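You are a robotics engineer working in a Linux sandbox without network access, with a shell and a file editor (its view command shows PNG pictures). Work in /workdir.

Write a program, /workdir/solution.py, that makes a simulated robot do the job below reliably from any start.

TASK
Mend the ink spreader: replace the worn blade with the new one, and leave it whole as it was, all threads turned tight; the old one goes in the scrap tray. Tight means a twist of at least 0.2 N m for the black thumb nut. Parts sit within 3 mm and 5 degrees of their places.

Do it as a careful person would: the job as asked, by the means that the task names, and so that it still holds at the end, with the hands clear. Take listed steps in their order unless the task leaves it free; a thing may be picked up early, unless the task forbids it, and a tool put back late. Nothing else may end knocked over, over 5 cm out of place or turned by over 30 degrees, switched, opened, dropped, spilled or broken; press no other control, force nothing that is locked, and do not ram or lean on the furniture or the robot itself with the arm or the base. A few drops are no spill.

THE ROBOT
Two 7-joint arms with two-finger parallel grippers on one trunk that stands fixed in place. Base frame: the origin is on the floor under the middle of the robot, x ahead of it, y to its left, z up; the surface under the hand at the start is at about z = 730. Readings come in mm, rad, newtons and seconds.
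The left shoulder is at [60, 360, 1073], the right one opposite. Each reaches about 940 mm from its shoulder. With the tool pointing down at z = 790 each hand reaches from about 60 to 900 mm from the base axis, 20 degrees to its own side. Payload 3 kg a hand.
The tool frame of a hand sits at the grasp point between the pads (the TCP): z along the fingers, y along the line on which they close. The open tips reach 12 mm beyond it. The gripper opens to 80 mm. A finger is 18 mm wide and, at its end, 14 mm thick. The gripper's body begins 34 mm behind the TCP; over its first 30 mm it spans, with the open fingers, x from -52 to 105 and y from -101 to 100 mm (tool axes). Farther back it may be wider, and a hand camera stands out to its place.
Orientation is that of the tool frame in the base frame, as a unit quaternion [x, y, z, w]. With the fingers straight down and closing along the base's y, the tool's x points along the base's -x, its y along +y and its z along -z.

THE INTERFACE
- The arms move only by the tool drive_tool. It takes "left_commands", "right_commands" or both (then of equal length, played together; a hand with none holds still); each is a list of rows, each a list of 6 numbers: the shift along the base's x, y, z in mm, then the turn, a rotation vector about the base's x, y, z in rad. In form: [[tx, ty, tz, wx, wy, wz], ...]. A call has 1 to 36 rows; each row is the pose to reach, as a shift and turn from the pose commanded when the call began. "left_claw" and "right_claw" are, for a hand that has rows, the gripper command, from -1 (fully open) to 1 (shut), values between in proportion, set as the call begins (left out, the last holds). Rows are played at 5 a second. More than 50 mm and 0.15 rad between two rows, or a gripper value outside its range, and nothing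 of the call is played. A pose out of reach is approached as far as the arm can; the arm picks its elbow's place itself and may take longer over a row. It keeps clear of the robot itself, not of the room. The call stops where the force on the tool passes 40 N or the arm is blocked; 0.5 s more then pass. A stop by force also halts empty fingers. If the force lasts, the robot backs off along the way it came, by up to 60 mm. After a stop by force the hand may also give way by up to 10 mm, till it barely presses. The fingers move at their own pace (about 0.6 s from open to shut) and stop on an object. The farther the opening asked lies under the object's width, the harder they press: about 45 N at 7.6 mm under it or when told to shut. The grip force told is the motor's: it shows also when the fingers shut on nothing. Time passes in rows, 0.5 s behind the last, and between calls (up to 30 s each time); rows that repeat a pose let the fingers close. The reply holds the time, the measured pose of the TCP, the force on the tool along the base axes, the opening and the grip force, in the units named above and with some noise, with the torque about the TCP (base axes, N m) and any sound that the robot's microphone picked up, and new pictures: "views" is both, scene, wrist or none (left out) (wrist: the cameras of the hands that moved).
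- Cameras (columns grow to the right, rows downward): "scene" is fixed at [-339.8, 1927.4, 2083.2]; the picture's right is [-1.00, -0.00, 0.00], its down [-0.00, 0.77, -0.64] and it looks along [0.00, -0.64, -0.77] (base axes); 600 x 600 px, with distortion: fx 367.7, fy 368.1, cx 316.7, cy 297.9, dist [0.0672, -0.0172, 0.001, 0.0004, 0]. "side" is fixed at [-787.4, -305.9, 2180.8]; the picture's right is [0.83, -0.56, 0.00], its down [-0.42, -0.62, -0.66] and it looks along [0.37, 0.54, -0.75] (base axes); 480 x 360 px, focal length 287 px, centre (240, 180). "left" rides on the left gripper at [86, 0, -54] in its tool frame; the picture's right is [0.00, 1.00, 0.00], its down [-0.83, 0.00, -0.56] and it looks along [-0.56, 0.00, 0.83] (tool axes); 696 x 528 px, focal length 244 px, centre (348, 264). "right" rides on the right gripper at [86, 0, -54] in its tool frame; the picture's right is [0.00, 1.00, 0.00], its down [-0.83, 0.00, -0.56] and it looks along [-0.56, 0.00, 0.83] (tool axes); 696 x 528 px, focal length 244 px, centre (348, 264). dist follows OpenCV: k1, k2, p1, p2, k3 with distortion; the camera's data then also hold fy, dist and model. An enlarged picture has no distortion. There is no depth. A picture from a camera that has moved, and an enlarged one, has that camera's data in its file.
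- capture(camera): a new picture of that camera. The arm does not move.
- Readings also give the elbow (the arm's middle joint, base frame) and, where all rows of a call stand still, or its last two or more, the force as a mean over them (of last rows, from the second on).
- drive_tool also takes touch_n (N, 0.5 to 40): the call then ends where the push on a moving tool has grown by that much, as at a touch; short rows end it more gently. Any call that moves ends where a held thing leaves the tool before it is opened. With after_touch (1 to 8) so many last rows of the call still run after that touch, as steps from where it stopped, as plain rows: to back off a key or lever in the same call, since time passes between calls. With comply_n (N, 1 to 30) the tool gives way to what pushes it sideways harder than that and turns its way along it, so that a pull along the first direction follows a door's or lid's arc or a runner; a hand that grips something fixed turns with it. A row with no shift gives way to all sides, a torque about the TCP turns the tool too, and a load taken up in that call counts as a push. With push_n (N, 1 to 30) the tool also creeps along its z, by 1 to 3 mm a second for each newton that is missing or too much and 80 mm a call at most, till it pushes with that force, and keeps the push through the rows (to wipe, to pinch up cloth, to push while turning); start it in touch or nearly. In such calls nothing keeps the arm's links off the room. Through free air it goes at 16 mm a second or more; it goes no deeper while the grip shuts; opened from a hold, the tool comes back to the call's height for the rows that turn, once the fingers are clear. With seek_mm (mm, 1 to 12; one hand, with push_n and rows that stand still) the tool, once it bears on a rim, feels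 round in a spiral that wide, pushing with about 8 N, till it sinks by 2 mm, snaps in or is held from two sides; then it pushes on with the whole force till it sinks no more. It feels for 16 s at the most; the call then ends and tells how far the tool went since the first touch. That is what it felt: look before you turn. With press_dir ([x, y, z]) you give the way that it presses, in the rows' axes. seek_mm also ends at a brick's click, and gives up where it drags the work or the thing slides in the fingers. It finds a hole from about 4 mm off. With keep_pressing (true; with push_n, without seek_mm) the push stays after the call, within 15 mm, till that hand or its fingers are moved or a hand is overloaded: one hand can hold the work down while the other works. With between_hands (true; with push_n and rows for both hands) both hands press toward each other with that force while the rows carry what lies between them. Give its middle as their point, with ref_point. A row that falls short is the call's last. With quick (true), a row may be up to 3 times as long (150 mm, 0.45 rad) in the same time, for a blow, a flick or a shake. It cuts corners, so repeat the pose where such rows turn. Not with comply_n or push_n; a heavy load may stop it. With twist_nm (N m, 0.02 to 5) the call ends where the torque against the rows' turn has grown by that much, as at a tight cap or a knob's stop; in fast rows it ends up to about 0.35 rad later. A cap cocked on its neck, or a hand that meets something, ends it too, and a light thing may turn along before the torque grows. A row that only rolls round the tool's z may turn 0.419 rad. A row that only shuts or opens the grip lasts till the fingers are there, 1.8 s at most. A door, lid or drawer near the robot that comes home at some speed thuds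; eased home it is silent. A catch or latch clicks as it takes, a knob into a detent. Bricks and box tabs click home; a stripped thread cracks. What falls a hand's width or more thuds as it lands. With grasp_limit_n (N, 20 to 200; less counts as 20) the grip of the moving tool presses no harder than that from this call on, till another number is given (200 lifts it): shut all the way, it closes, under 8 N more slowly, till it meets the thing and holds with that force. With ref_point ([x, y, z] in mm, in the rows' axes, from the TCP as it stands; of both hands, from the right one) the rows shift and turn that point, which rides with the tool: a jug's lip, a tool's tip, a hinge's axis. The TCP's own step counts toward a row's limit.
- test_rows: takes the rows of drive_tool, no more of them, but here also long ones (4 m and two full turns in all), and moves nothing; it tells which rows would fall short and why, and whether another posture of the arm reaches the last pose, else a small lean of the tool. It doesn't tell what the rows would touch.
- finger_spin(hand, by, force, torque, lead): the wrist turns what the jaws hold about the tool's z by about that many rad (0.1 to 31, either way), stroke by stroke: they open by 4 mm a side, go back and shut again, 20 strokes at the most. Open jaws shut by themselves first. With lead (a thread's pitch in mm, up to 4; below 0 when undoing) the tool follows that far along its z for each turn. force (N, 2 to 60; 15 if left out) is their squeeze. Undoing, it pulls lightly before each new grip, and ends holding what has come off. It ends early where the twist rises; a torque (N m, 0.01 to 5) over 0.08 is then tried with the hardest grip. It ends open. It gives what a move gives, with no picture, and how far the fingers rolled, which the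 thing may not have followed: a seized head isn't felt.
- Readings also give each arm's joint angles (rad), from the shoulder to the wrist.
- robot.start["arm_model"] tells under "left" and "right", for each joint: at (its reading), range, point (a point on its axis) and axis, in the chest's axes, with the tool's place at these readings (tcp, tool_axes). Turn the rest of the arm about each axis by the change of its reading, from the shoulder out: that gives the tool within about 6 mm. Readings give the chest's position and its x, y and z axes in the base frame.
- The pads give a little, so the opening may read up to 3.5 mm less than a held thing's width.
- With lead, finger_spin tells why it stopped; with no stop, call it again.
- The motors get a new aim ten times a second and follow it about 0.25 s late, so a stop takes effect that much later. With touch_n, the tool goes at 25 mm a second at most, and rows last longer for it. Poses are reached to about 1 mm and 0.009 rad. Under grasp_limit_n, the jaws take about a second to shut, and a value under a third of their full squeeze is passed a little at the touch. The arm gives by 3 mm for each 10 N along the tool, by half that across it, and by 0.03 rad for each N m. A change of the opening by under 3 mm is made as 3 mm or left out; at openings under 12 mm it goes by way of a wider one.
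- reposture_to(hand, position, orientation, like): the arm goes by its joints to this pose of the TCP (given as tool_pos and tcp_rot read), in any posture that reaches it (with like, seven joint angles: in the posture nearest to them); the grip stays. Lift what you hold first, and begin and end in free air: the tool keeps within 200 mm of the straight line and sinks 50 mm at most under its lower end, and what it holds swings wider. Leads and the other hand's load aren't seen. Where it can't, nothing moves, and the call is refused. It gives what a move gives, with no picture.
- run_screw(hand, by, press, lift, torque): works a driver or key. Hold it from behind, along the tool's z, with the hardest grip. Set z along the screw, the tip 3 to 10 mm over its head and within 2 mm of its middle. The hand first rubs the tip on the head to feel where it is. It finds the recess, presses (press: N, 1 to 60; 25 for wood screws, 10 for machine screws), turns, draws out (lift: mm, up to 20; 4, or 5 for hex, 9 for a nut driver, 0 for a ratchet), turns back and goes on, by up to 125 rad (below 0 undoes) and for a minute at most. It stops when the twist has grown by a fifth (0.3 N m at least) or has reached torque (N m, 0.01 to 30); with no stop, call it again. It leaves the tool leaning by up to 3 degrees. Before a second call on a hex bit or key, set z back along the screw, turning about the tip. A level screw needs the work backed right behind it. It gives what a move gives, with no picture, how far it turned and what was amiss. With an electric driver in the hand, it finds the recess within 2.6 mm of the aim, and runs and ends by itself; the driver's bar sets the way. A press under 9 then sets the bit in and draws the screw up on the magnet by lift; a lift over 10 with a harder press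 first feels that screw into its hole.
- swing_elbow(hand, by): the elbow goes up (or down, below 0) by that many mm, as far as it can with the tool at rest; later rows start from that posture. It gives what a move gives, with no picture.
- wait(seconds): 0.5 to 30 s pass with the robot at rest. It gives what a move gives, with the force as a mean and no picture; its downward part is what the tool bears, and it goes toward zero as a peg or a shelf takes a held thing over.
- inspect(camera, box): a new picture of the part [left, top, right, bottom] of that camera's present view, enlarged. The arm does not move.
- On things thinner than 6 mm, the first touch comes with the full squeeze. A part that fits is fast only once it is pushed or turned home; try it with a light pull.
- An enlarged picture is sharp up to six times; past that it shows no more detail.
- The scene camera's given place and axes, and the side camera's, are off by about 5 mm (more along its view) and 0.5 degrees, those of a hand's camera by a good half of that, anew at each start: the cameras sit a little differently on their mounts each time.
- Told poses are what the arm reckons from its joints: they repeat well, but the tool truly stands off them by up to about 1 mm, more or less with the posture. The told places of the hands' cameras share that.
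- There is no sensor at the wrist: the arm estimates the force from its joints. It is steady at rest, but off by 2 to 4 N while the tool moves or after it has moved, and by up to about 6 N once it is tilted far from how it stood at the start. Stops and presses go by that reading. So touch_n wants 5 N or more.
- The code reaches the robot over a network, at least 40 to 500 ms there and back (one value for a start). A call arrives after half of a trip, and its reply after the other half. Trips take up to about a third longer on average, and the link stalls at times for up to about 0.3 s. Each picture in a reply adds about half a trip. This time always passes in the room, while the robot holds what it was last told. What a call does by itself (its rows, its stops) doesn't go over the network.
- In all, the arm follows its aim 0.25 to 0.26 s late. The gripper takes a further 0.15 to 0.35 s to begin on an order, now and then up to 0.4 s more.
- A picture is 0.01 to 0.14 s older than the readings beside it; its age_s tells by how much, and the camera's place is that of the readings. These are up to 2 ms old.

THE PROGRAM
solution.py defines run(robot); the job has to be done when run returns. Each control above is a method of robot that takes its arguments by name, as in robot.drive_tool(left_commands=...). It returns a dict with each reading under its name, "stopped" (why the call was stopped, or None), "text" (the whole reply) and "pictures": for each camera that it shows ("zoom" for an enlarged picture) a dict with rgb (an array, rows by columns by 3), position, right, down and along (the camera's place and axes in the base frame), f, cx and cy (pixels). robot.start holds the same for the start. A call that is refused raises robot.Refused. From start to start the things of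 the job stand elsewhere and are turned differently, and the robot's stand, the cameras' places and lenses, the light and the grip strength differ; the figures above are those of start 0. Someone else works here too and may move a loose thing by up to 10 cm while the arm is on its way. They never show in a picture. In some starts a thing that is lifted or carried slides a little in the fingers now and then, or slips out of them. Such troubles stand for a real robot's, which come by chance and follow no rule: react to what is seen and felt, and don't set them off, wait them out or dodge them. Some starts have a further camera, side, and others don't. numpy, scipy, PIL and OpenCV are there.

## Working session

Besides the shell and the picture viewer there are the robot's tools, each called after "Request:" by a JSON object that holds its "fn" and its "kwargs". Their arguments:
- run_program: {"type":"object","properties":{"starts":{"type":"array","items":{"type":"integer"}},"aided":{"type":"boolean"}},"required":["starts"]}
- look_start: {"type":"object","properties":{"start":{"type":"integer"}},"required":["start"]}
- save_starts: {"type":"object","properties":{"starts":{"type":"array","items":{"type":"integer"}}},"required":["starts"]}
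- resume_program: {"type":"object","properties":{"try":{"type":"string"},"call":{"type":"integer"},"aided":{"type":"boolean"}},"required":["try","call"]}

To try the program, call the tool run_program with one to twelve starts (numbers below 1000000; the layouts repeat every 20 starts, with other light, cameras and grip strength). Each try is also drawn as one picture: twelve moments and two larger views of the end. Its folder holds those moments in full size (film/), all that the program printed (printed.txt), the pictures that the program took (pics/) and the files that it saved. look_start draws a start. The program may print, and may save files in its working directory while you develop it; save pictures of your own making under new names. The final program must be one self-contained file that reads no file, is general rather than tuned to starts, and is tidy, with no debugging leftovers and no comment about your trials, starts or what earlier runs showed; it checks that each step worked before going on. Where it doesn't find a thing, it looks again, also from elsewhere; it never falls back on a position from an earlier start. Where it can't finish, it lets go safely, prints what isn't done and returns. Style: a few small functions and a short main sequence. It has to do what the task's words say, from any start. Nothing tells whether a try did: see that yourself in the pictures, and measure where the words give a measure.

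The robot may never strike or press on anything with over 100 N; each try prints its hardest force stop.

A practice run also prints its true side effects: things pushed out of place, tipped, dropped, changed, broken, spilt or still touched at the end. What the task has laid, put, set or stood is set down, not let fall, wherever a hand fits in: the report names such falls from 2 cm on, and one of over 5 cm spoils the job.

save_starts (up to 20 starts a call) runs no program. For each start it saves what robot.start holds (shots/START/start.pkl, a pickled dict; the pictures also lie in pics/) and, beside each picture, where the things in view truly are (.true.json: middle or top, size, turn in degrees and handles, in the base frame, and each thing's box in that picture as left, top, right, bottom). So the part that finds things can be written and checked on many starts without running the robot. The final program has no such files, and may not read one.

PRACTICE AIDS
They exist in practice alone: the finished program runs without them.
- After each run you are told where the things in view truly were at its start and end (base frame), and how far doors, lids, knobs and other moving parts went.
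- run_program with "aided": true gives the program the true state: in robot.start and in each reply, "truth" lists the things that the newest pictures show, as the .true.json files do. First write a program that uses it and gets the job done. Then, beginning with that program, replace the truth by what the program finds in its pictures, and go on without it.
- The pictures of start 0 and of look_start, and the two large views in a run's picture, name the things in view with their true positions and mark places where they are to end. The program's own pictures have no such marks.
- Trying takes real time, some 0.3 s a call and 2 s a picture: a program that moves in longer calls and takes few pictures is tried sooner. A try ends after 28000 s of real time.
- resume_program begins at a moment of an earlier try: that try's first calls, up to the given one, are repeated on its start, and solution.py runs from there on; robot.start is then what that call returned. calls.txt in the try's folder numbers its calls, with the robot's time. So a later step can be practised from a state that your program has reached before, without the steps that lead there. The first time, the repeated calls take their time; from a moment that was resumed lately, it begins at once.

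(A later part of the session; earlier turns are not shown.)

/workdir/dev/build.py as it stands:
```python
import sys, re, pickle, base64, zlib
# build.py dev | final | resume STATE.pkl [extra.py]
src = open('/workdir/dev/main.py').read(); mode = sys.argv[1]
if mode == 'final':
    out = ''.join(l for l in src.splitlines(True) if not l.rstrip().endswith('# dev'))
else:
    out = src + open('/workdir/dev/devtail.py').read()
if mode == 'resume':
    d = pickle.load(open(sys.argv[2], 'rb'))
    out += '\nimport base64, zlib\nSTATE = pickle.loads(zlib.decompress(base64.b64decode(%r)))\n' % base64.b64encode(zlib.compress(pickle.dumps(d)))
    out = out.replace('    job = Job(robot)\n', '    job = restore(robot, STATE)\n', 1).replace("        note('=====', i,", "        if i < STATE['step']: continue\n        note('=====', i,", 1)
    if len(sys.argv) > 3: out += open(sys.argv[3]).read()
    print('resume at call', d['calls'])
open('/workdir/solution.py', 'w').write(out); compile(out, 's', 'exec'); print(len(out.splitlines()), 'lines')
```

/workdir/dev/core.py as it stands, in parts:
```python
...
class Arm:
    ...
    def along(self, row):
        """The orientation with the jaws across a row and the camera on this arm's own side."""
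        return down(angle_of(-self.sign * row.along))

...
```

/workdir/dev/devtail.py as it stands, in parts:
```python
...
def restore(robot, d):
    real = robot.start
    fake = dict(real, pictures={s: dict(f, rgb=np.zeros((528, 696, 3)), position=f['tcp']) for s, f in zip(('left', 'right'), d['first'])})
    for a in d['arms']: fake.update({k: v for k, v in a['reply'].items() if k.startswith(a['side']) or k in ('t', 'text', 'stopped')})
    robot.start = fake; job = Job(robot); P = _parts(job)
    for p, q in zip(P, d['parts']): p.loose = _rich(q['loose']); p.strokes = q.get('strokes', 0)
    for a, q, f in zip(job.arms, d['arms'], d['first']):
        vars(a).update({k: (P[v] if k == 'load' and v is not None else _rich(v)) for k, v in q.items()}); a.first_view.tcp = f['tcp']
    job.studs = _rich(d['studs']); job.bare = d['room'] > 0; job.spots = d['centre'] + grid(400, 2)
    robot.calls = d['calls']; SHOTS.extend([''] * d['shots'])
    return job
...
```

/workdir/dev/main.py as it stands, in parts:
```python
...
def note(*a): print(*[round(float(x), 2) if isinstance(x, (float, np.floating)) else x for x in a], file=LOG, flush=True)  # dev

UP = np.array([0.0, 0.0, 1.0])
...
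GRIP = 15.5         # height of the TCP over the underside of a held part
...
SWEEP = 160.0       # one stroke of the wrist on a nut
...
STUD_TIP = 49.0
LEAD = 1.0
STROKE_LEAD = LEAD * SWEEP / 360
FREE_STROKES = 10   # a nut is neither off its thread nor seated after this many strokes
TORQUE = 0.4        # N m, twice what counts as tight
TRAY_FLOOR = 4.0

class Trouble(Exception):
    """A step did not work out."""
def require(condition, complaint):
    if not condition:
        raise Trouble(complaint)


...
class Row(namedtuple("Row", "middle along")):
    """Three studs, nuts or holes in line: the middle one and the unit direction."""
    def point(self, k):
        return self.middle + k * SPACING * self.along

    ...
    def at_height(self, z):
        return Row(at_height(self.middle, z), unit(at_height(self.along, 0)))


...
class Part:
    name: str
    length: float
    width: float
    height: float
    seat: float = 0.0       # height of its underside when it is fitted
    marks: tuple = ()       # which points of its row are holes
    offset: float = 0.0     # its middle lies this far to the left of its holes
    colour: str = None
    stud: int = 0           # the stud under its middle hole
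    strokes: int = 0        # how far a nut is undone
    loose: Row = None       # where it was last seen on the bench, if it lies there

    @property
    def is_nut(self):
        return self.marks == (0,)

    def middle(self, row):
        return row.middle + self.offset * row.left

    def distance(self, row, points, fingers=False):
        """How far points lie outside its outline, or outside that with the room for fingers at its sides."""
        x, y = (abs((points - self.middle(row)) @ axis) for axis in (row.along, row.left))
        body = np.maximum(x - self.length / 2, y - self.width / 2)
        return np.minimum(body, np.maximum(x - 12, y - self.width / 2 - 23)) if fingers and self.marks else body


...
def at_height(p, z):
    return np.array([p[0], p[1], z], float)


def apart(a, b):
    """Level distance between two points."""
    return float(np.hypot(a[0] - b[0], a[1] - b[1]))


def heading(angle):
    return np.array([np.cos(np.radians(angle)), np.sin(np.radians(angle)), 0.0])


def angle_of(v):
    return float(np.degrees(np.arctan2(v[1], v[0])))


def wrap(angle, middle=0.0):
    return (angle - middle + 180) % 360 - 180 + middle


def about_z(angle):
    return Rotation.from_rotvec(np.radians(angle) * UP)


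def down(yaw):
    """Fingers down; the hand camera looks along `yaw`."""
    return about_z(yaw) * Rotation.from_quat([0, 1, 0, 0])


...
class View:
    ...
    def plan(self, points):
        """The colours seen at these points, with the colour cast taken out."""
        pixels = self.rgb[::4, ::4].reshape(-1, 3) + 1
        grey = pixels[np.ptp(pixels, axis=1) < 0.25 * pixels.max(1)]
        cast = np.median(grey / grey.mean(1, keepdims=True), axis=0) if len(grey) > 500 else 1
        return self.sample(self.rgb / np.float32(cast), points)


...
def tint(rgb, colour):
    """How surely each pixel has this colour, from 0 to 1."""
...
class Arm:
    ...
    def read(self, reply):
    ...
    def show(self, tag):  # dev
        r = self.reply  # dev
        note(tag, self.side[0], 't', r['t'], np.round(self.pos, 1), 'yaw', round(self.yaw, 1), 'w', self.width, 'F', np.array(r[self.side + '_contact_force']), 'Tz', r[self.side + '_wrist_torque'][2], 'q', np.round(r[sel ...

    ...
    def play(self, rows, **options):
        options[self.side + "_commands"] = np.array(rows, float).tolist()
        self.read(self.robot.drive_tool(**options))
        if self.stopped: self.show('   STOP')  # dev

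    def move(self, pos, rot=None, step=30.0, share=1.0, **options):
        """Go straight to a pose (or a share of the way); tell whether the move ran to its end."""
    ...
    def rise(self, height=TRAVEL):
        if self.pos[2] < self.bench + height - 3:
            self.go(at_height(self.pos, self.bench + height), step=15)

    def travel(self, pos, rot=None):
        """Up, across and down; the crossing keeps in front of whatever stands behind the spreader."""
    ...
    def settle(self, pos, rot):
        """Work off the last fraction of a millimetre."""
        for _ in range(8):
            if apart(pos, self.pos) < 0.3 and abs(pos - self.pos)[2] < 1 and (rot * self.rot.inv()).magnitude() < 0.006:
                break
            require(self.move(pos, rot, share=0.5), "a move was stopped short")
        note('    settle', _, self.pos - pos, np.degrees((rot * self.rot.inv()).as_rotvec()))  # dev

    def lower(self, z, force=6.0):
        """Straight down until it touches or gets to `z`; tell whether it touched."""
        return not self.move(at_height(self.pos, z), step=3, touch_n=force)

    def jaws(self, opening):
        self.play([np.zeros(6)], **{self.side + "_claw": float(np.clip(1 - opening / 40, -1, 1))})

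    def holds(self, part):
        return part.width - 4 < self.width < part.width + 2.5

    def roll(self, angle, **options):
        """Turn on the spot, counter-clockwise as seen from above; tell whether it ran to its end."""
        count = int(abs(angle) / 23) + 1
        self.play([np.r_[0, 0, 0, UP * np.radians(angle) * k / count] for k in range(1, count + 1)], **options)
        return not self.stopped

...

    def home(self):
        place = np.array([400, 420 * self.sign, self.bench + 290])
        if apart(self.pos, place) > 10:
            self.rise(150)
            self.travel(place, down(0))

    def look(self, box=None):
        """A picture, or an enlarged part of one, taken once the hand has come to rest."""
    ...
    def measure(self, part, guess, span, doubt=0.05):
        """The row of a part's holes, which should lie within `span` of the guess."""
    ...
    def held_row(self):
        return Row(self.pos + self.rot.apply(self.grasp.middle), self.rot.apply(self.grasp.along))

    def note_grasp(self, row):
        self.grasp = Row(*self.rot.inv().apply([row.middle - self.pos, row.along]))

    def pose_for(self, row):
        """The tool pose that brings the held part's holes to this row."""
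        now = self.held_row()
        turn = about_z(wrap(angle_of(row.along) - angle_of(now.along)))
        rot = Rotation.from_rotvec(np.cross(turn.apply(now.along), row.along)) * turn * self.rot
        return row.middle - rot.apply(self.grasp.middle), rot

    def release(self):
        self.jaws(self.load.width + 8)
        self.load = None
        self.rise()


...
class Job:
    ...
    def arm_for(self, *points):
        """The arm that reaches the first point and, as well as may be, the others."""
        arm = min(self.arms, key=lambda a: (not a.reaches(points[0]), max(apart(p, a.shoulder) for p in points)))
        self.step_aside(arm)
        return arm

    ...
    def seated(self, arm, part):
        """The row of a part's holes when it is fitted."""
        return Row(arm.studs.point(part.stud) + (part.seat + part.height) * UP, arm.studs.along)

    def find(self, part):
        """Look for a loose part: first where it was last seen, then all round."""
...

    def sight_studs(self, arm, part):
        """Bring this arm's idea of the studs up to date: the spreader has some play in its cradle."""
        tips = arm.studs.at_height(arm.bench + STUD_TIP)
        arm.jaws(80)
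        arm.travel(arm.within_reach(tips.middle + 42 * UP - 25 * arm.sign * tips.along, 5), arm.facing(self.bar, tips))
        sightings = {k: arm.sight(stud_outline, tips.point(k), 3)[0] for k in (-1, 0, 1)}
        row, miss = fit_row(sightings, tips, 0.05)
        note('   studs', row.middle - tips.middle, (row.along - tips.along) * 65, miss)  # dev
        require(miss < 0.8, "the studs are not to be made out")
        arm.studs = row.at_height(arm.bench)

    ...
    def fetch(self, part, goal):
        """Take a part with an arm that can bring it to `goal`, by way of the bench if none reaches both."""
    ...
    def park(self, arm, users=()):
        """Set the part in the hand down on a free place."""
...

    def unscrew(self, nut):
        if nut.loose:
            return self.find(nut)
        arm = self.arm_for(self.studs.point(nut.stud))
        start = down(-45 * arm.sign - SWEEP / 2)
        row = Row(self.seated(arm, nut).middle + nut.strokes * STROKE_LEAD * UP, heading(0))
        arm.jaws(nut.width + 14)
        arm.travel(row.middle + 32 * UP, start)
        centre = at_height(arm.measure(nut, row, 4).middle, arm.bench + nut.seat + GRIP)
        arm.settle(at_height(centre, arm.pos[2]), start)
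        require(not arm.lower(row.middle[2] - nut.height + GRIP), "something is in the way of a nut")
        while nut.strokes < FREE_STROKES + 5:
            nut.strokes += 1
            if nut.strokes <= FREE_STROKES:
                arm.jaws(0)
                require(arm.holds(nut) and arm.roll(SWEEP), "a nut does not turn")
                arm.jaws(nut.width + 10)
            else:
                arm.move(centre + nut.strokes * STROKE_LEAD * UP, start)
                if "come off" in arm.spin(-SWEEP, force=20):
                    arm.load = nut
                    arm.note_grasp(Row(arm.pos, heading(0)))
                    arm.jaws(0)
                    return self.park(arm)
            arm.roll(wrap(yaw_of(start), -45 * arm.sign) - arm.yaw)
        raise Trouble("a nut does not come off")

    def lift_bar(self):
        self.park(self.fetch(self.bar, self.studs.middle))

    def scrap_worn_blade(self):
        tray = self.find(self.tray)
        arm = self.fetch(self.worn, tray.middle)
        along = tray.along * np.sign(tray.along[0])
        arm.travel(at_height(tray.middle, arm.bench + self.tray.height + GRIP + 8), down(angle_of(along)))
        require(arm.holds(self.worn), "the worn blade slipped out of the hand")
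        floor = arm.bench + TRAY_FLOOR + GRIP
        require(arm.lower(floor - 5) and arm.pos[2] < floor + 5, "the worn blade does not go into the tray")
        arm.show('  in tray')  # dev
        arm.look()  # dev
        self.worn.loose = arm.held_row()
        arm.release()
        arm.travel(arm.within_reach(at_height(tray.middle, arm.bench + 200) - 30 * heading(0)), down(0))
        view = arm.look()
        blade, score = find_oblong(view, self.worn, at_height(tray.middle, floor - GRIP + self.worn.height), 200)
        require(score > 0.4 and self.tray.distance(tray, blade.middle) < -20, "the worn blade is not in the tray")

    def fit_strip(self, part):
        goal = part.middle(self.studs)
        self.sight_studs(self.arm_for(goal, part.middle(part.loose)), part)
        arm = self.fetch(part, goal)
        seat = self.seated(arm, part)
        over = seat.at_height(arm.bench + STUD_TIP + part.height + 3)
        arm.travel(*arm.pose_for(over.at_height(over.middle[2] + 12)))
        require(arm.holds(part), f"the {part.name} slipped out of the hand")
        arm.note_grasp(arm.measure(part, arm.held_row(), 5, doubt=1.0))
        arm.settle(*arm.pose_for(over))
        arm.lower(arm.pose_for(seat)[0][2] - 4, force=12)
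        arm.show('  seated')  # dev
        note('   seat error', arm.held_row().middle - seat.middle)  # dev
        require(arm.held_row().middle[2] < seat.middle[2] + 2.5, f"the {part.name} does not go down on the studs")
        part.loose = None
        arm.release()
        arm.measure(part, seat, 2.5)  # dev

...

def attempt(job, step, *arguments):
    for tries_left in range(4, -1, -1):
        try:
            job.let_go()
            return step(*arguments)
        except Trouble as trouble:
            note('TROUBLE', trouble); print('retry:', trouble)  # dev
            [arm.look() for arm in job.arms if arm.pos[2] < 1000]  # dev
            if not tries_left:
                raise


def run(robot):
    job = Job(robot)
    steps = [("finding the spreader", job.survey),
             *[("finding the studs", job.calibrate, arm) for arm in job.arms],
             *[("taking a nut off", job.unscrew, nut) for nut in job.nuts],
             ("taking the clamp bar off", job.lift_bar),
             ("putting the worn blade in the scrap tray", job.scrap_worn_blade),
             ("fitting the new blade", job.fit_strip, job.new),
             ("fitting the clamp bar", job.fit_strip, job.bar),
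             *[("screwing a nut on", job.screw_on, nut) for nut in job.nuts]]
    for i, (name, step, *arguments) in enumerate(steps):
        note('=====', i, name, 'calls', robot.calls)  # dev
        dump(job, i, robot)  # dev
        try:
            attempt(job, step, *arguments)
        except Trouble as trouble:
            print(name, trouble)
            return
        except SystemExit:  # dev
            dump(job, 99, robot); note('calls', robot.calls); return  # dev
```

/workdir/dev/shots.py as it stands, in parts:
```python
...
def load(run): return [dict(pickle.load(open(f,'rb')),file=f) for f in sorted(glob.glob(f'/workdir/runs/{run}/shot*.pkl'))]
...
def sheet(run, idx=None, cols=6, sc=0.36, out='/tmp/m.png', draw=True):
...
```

View /tmp/m.png

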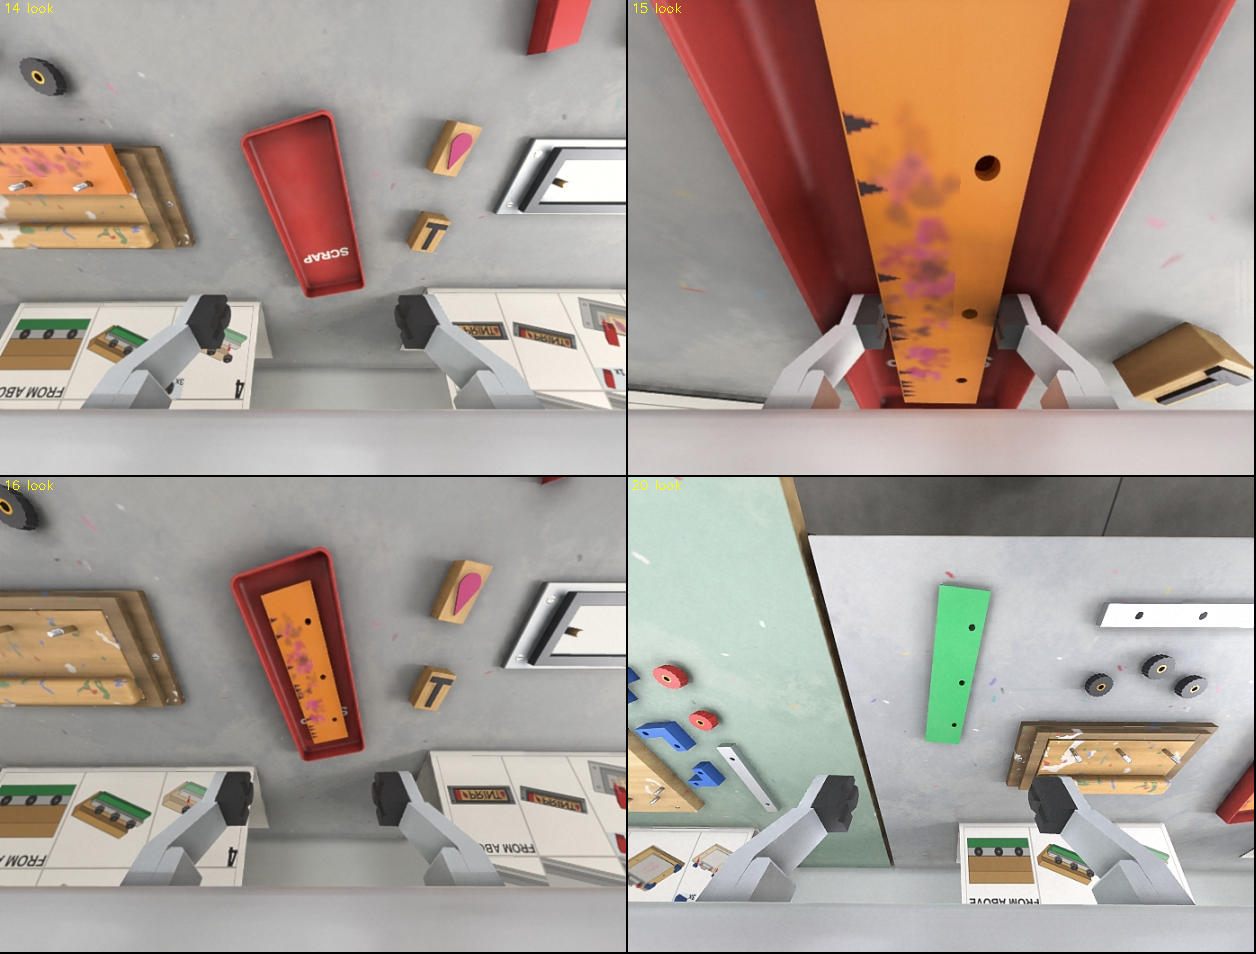

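```bash
cd /workdir; python3 - <<'EOF'
s=open('dev/main.py').read()
def rep(a,b):
    global s
    assert s.count(a)==1,(s.count(a),a); s=s.replace(a,b)
def between(a,b,new):
    global s
    i=s.index(a); j=s.index(b,i); s=s[:i]+new+s[j:]
between("    def roll(self","    def home(self",'''    def roll(self, angle, step=23.0, **options):
        """Turn on the spot, counter-clockwise as seen from above; tell whether it ran to its end."""
        count = int(abs(angle) / step) + 1
        self.play([np.r_[0, 0, 0, UP * np.radians(angle) * k / count] for k in range(1, count + 1)], **options)
        return not self.stopped

    def stroke_start(self, angle):
        """The yaw from which a stroke by this angle begins."""
        return -45 * self.sign - np.sign(angle) * SWEEP / 2

    def stroke(self, nut, angle, step=23.0, **options):
        """Grip a nut, turn it, let go and turn back; tell whether the turn ran to its end."""
        self.jaws(0)
        require(self.holds(nut), "the fingers do not get hold of a nut")
        free = self.roll(angle, step, **options)
        self.show('  stroke')  # dev
        nut.undone = max(0.0, nut.undone + (self.yaw - self.stroke_start(angle)) / 360 * LEAD)
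        self.jaws(nut.width + 10)
        self.roll(self.stroke_start(angle) - self.yaw)
        return free

    def spin_off(self):
        """One more stroke and a light pull; tell whether the nut has come off in the hand."""
        self.read(self.robot.finger_spin(hand=self.side, by=-np.radians(SWEEP), lead=-LEAD, force=20))
        self.show('  spin')  # dev
        return "come off" in (self.stopped or "")

''')
between("LEAD = 1.0\n","TRAY_FLOOR",'''LEAD = 1.0
THREAD = 5.2        # how far a nut travels from its seat until it comes off
TORQUE = 0.45       # N m, a good twice what counts as tight
''')
rep("    strokes: int = 0        # how far a nut is undone\n","    undone: float = 0.0     # how far a nut stands over its seat\n")
rep("        return Row(arm.studs.point(part.stud) + (part.seat + part.height) * UP, arm.studs.along)","        return Row(arm.studs.point(part.stud) + (part.seat + part.undone + part.height) * UP, arm.studs.along)")
between("    def unscrew","    def lift_bar",'''    def reach_round(self, nut, angle):
        """Put the open jaws round a nut on its stud, ready for strokes by this angle."""
        arm = self.arm_for(self.studs.point(nut.stud))
        rot, row = down(arm.stroke_start(angle)), self.seated(arm, nut)
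        arm.jaws(nut.width + 14)
        arm.travel(row.middle + 32 * UP, rot)
        nut.loose = row     # to be looked for if it is not there
        centre = at_height(arm.measure(nut, row, 4).middle, arm.bench + nut.seat + GRIP + 2)
        nut.loose = None
        arm.settle(at_height(centre, arm.pos[2]), rot)
        require(not arm.lower(centre[2]), "something is in the way of a nut")
        return arm

    def unscrew(self, nut):
        if nut.loose:
            return self.find(nut)
        arm = self.reach_round(nut, SWEEP)
        while nut.undone < THREAD - 1:
            require(arm.stroke(nut, SWEEP), "a nut does not turn")
        place = at_height(arm.pos, arm.bench + nut.seat + nut.undone + GRIP)
        for _ in range(6):
            arm.move(place, down(arm.stroke_start(SWEEP)))
            if arm.spin_off():
                arm.load = nut
                arm.note_grasp(Row(arm.pos, heading(0)))
                arm.jaws(0)
                return self.park(arm)
            arm.roll(arm.stroke_start(SWEEP) - arm.yaw)
        raise Trouble("a nut does not come off")

''')
between("    def scrap_worn_blade","    def fit_strip",'''    def scrap_worn_blade(self):
        if self.worn.loose and self.worn_blade_in_tray():
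            return
        tray = self.find(self.tray)
        tray = Row(tray.middle, tray.along * np.sign(tray.along[0]))
        arm = self.fetch(self.worn, tray.middle)
        arm.travel(*arm.pose_for(Row(tray.middle, -arm.sign * tray.along), over=self.worn.height + 12, centred=True))
        require(arm.holds(self.worn), "the worn blade slipped out of the hand")
        floor = arm.bench + TRAY_FLOOR + GRIP
        require(arm.lower(floor - 8) and arm.pos[2] < floor + 6, "the worn blade does not go into the tray")
        arm.show('  in tray')  # dev
        walls = np.array([[tray.middle + d * tray.along + side * tray.left - 5 * UP for d in range(-80, -30, 5)]
                          for side in (-42, 42)])
        note('   walls', tint(arm.look().plan(walls), "red").mean(1))  # dev
        require(tint(arm.look().plan(walls), "red").mean(1).min() > 0.5, "the tray is no longer there")
        self.worn.loose = arm.held_row()
        arm.release()
        require(self.worn_blade_in_tray(), "the worn blade is not in the tray")

    def worn_blade_in_tray(self):
        blade = self.find(self.worn)
        ends = self.worn.middle(blade) + np.outer([-1, 1], blade.along) * self.worn.length / 2
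        note('   ends', self.tray.distance(self.tray.loose, ends))  # dev
        return self.tray.distance(self.tray.loose, ends).max() < 0

''')
between("    def fit_strip","def attempt",'''    def bring_over_studs(self, part, yaw=None):
        """Fetch a part and hold it with its holes just over the tips of the studs."""
        goal = part.middle(Row(self.studs.point(part.stud), self.studs.along))
        self.sight_studs(self.arm_for(goal, part.middle(part.loose)))
        arm = self.fetch(part, goal)
        tips = self.seated(arm, part).at_height(arm.bench + STUD_TIP + part.height)
        if part.is_nut:
            tips = Row(tips.middle, about_z(arm.stroke_start(-SWEEP) - arm.yaw).apply(arm.held_row().along))
        arm.travel(*arm.pose_for(tips, over=15))
        require(arm.holds(part), f"the {part.name} slipped out of the hand")
        expected = arm.held_row()
        row = arm.measure(part, expected, 5, doubt=0.05 if part.is_nut else 1.0)
        require(apart(row.middle, expected.middle) < 1.2 or not part.is_nut, "a nut has slid in the fingers")
        arm.note_grasp(row)
        arm.settle(*arm.pose_for(tips, over=3))
        return arm

    def fit_strip(self, part):
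        arm = self.bring_over_studs(part)
        seat = self.seated(arm, part)
        arm.lower(arm.pose_for(seat)[0][2] - 4, force=12)
        arm.show('  seated')  # dev
        note('   seat error', arm.held_row().middle - seat.middle)  # dev
        require(arm.held_row().middle[2] < seat.middle[2] + 2.5, f"the {part.name} does not go down on the studs")
        part.loose = None
        arm.release()

    def start_nut(self, nut):
        arm = self.bring_over_studs(nut)
        note('   grasp', arm.grasp.middle)  # dev
        require(arm.lower(arm.pos[2] - 8), "a nut does not meet its stud")
        note('   nut bottom over tip', arm.held_row().middle - arm.studs.point(nut.stud) - (STUD_TIP + nut.height) * UP)  # dev
        place = arm.pos
        arm.load, nut.loose, nut.undone = None, None, THREAD
        for _ in range(3):
            arm.stroke(nut, -SWEEP, step=8, push_n=5)
            arm.move(place)

    def screw_on(self, nut):
        if nut.loose:
            self.start_nut(nut)
        arm = self.reach_round(nut, -SWEEP)
        for _ in range(15):
            if not arm.stroke(nut, -SWEEP, step=23 if nut.undone > 0.9 else 8, twist_nm=TORQUE):
                if not arm.stroke(nut, -40, step=2.5, twist_nm=TORQUE):
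                    note('   undone', nut.undone)  # dev
                    nut.undone = 0.0
                    arm.rise()
                    return arm.measure(nut, self.seated(arm, nut), 2.5)
        raise Trouble("a nut does not get tight")

    def stand_clear(self):
        for arm in self.arms:
            arm.home()


''')
between("    def pose_for(self","    def release",'''    def pose_for(self, row, over=0.0, centred=False):
        """The tool pose that brings the held part's holes, or its middle, this far over a row."""
        now = self.held_row()
        turn = about_z(wrap(angle_of(row.along) - angle_of(now.along)))
        rot = Rotation.from_rotvec(np.cross(turn.apply(now.along), row.along)) * turn * self.rot
        holes = row.middle - centred * self.load.offset * row.left
        return holes + over * UP - rot.apply(self.grasp.middle), rot

''')
rep("    def sight_studs(self, arm, part):","    def sight_studs(self, arm):")
rep("    def bring_over_studs(self, part, yaw=None):","    def bring_over_studs(self, part):")
rep("""for nut in job.nuts]]
    for i,""","""for nut in job.nuts],
             ("taking the hands away", job.stand_clear)]
    for i,""")
rep("'w', self.width, 'F',","'w', self.width, r[self.side + '_grasp_force'], 'F',")
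rep("        if self.stopped: self.show('   STOP')  # dev","        if self.stopped and 'touch_n' not in options and 'twist_nm' not in options: self.show('   STOP')  # dev")
open('dev/main.py','w').write(s)
t=open('dev/devtail.py').read()
t=t.replace("p.strokes = q.get('strokes', 0)","p.undone = q.get('undone', 0)")
open('dev/devtail.py','w').write(t)
EOF
python3 dev/build.py resume runs/009_start7/state10.pkl
```

```text
resume at call 370
942 lines
```

Request:
{"fn": "resume_program", "kwargs": {"try": "009_start7", "call": 370}}

```text
start 7: the program ran to its end; ended at 909 s after 165 calls; force stops 0; side effects: none; picture: runs/015_start7/film.png
truly, at the start (base frame, mm): new blade middle [585.0, -196.0, 734.0], turned -6.0 degrees; long clamp bar middle [681.0, 40.0, 768.0], turned -90.0 degrees; black thumb nut middle [681.0, 105.0, 780.0], turned -90.0 degrees; black thumb nut middle [681.0, 40.0, 780.0], turned -90.0 degrees; black thumb nut middle [681.0, -25.0, 780.0], turned -90.0 degrees; worn blade middle [668.0, 40.0, 758.0], turned -90.0 degrees; blade scrap top [742.0, 346.0, 734.0], turned -75.0 degrees; red lock middle [545.0, 540.0, 740.0], turned -75.0 degrees; drop block middle [650.0, 490.0, 742.0], turned -100.0 degrees; scrap tray middle [742.0, 346.0, 742.0], turned -75.0 degrees; squeegee handle middle [715.0, 40.0, 760.0], turned -90.0 degrees
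truly, at the end (base frame, mm): new blade middle [668.0, 41.0, 758.0], turned -90.0 degrees; long clamp bar middle [681.0, 40.0, 768.0], turned -90.0 degrees; black thumb nut middle [589.0, 97.0, 737.0], turned -3.0 degrees; black thumb nut middle [564.0, 43.0, 737.0], turned -21.0 degrees; black thumb nut middle [681.0, -24.0, 780.0], turned -74.0 degrees; worn blade middle [742.0, 347.0, 738.0], turned 16.0 degrees; blade scrap top [743.0, 347.0, 734.0], turned -75.0 degrees; squeegee handle middle [714.0, 41.0, 760.0], turned -90.0 degrees; squeegee leaflet middle [1003.0, 42.0, 863.0], turned -89.0 degrees; scrap tray middle [743.0, 347.0, 742.0], turned -75.0 degrees; red thumb nut middle [580.0, -535.0, 737.0], turned -90.0 degrees; red thumb nut middle [645.0, -535.0, 737.0], turned -90.0 degrees; corner guide middle [595.0, -610.0, 738.0], turned 4.0 degrees; corner guide middle [677.0, -610.0, 738.0], turned -85.0 degrees
retry: the studs are not to be made out
retry: the studs are not to be made out
retry: the studs are not to be made out
retry: the studs are not to be made out
retry: the studs are not to be made out
screwing a nut on the studs are not to be made out
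```

```bash
cd /workdir; cut -c1-200 runs/015_start7/log.txt | grep -v 'settle'
```

```text
===== 10 screwing a nut on calls 370
    sight 59 stud_outline [680.6  -24.27 779.1 ] [ 0.43 -0.27] 0.51
    sight 60 stud_outline [680.76  40.73 779.1 ] [ 0.4  -0.17] 0.46
    sight 61 stud_outline [680.92 105.73 779.1 ] [ 0.4  -0.67] 0.49
   studs [ 0.41 -0.29 -0.02] [-0.01  0.   -0.04] 0.19
   nut 62 [588.7 -16.6 745.3] 0.22
    sight 63 ring_outline [588.7 -16.6 745.3] [-0.55  0.23] 0.79
   measure thumb nut [-0.55  0.23  0.  ] [0. 0. 0.] 0.0
  at grip r t 701.2 [588.3 -16.6 745.7] yaw 0.1 w 41.9 0.0 F [ 0.4 -0.3  1.9] Tz -0.06 q [ 0.8 -0.2  1.8  0.4]  
    sight 64 ring_outline [588.15 -16.37 745.3 ] [0.2 0.1] 0.81
   measure thumb nut [0.2 0.1 0. ] [0. 0. 0.] 0.0
  lifted r t 706.4 [588.1 -17.1 776.1] yaw 0.1 w 26.6 44.8 F [-0.5 -0.2  0.4] Tz -0.24 q [ 0.8 -0.2  1.9  0.4]  
    sight 65 ring_outline [680.72 -24.21 809.3 ] [0.47 0.  ] 0.8
   measure thumb nut [0.47 0.   0.  ] [ 0. -0.  0.] 0.0
   grasp [0.22 0.05 0.3 ]
   nut bottom over tip [ 0.17 -0.35 -0.8 ]
  stroke r t 730.7 [681.5 -25.1 793.5] yaw -34.7 w 26.6 45.5 F [-2.2 -3.2  5.8] Tz -0.04 q [ 0.8 -0.3  1.5  0.9]  
  stroke r t 741.5 [681.8 -24.8 793.4] yaw -34.4 w 25.9 44.8 F [-1.6 -1.5  3. ] Tz -0.16 q [ 0.7 -0.3  1.5  0.9]  
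  stroke r t 752.4 [681.4 -24.6 793.7] yaw -35.4 w 26.2 44.9 F [-1.  -2.3  5.1] Tz 0.01 q [ 0.7 -0.3  1.5  1. ]  
    sight 66 ring_outline [681.02 -24.56 792.17] [ 0.33 -0.33] 0.84
   measure thumb nut [ 0.33 -0.33  0.  ] [0. 0. 0.] 0.0
  stroke r t 776.1 [681.5 -25.3 790.5] yaw -35.2 w 26.6 44.9 F [ 0.7 -1.9  1.2] Tz -0.14 q [ 0.7 -0.3  1.5  0.9]  
  stroke r t 783.8 [681.2 -25.2 790.7] yaw -34.1 w 26.2 44.7 F [-0.4 -1.1 -0.1] Tz 0.04 q [ 0.7 -0.3  1.5  0.9] stopped in row 7 (right hand): the torque grew by the amount asked 
  stroke r t 792.4 [681.1 -24.9 790.5] yaw 85.1 w 26.6 44.5 F [-0.1  0.   0.5] Tz -0.1 q [ 0.4  0.1  1.5 -0.9]  
  stroke r t 798.2 [681.6 -25.5 790.2] yaw -35.4 w 26.6 44.9 F [ 0.7 -3.4  1.1] Tz 0.08 q [ 0.7 -0.3  1.5  1. ]  
  stroke r t 804.8 [681.4 -25.5 790.1] yaw -34.9 w 25.9 44.3 F [ 0.5 -2.3  0.4] Tz -0.09 q [ 0.7 -0.2  1.5  1. ]  
  stroke r t 811.5 [681.7 -25.4 790.4] yaw -35.2 w 26.2 44.4 F [ 1.5 -3.7 -0.3] Tz -0.16 q [ 0.7 -0.3  1.5  1. ]  
  stroke r t 818.4 [681.4 -25.4 790. ] yaw -35.3 w 26.6 44.8 F [ 0.  -1.9  0.6] Tz -0.12 q [ 0.7 -0.2  1.5  1. ]  
  stroke r t 825.9 [681.  -25.3 789.7] yaw -35.0 w 25.9 45.1 F [0.5 1.3 1.2] Tz 0.07 q [ 0.7 -0.2  1.5  1. ]  
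  stroke r t 839.6 [681.3 -25.1 790.8] yaw -35.0 w 26.6 45.0 F [ 1.5 -1.1  1.1] Tz -0.1 q [ 0.7 -0.3  1.5  1. ]  
  stroke r t 849.3 [681.6 -25.2 790.2] yaw 21.4 w 26.2 44.9 F [2.6 0.8 0.1] Tz -0.09 q [ 0.5 -0.1  1.5  0.1] stopped in row 15 (right hand): the torque grew by the amount asked 
  stroke r t 854.8 [681.1 -24.8 790.1] yaw 121.2 w 25.9 44.8 F [ 0.8 -1.2  0.4] Tz -0.14 q [ 0.3  0.3  1.5 -1.5] stopped in row 3 (right hand): the torque grew by the amount asked 
   undone 0.0
    sight 67 ring_outline [681.02 -24.56 788.3 ] [ 0.  -0.2] 0.82
   measure thumb nut [ 0.  -0.2  0. ] [0. 0. 0.] 0.0
===== 11 screwing a nut on calls 483
    sight 68 stud_outline [680.5  -24.66 779.3 ] [0.47 0.67] 0.23
    sight 69 stud_outline [680.45  40.34 779.3 ] [-0.23 -0.21] 0.52
    sight 70 stud_outline [680.39 105.34 779.3 ] [-0.7 -1.8] 0.61
   studs [-0.15 -0.92 -0.21] [-0.59 -0.    0.13] 0.88
TROUBLE the studs are not to be made out
    sight 72 stud_outline [680.5  -24.66 779.3 ] [0.4  0.93] 0.24
    sight 73 stud_outline [680.45  40.34 779.3 ] [-0.4   0.03] 0.53
    sight 74 stud_outline [680.39 105.34 779.3 ] [-0.52 -1.61] 0.61
   studs [-0.17 -0.71 -0.22] [-0.47 -0.    0.14] 0.9
TROUBLE the studs are not to be made out
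    sight 76 stud_outline [680.5  -24.66 779.3 ] [0.43 1.23] 0.24
    sight 77 stud_outline [680.45  40.34 779.3 ] [-0.37  0.3 ] 0.51
    sight 78 stud_outline [680.39 105.34 779.3 ] [-0.57 -1.43] 0.61
   studs [-0.17 -0.47 -0.23] [-0.51 -0.    0.14] 0.95
TROUBLE the studs are not to be made out
    sight 80 stud_outline [680.5  -24.66 779.3 ] [0.67 0.8 ] 0.25
    sight 81 stud_outline [680.45  40.34 779.3 ] [-0.13 -0.1 ] 0.53
    sight 82 stud_outline [680.39 105.34 779.3 ] [-0.5 -1.7] 0.61
   studs [ 0.02 -0.81 -0.21] [-0.6  -0.    0.13] 0.88
TROUBLE the studs are not to be made out
    sight 84 stud_outline [680.5  -24.66 779.3 ] [0.67 0.73] 0.24
    sight 85 stud_outline [680.45  40.34 779.3 ] [-0.13 -0.16] 0.53
    sight 86 stud_outline [680.39 105.34 779.3 ] [-0.1 -1.7] 0.61
   studs [ 0.15 -0.84 -0.21] [-0.39 -0.    0.13] 0.85
TROUBLE the studs are not to be made out
```

```bash
cd /workdir; python3 -c "
import sys; sys.path.insert(0,'/workdir/dev')
from shots import *; sheet('015_start7',[59,60,61,68,69,70,71,66,67],3,0.7)"
```

```text
(no output)
```

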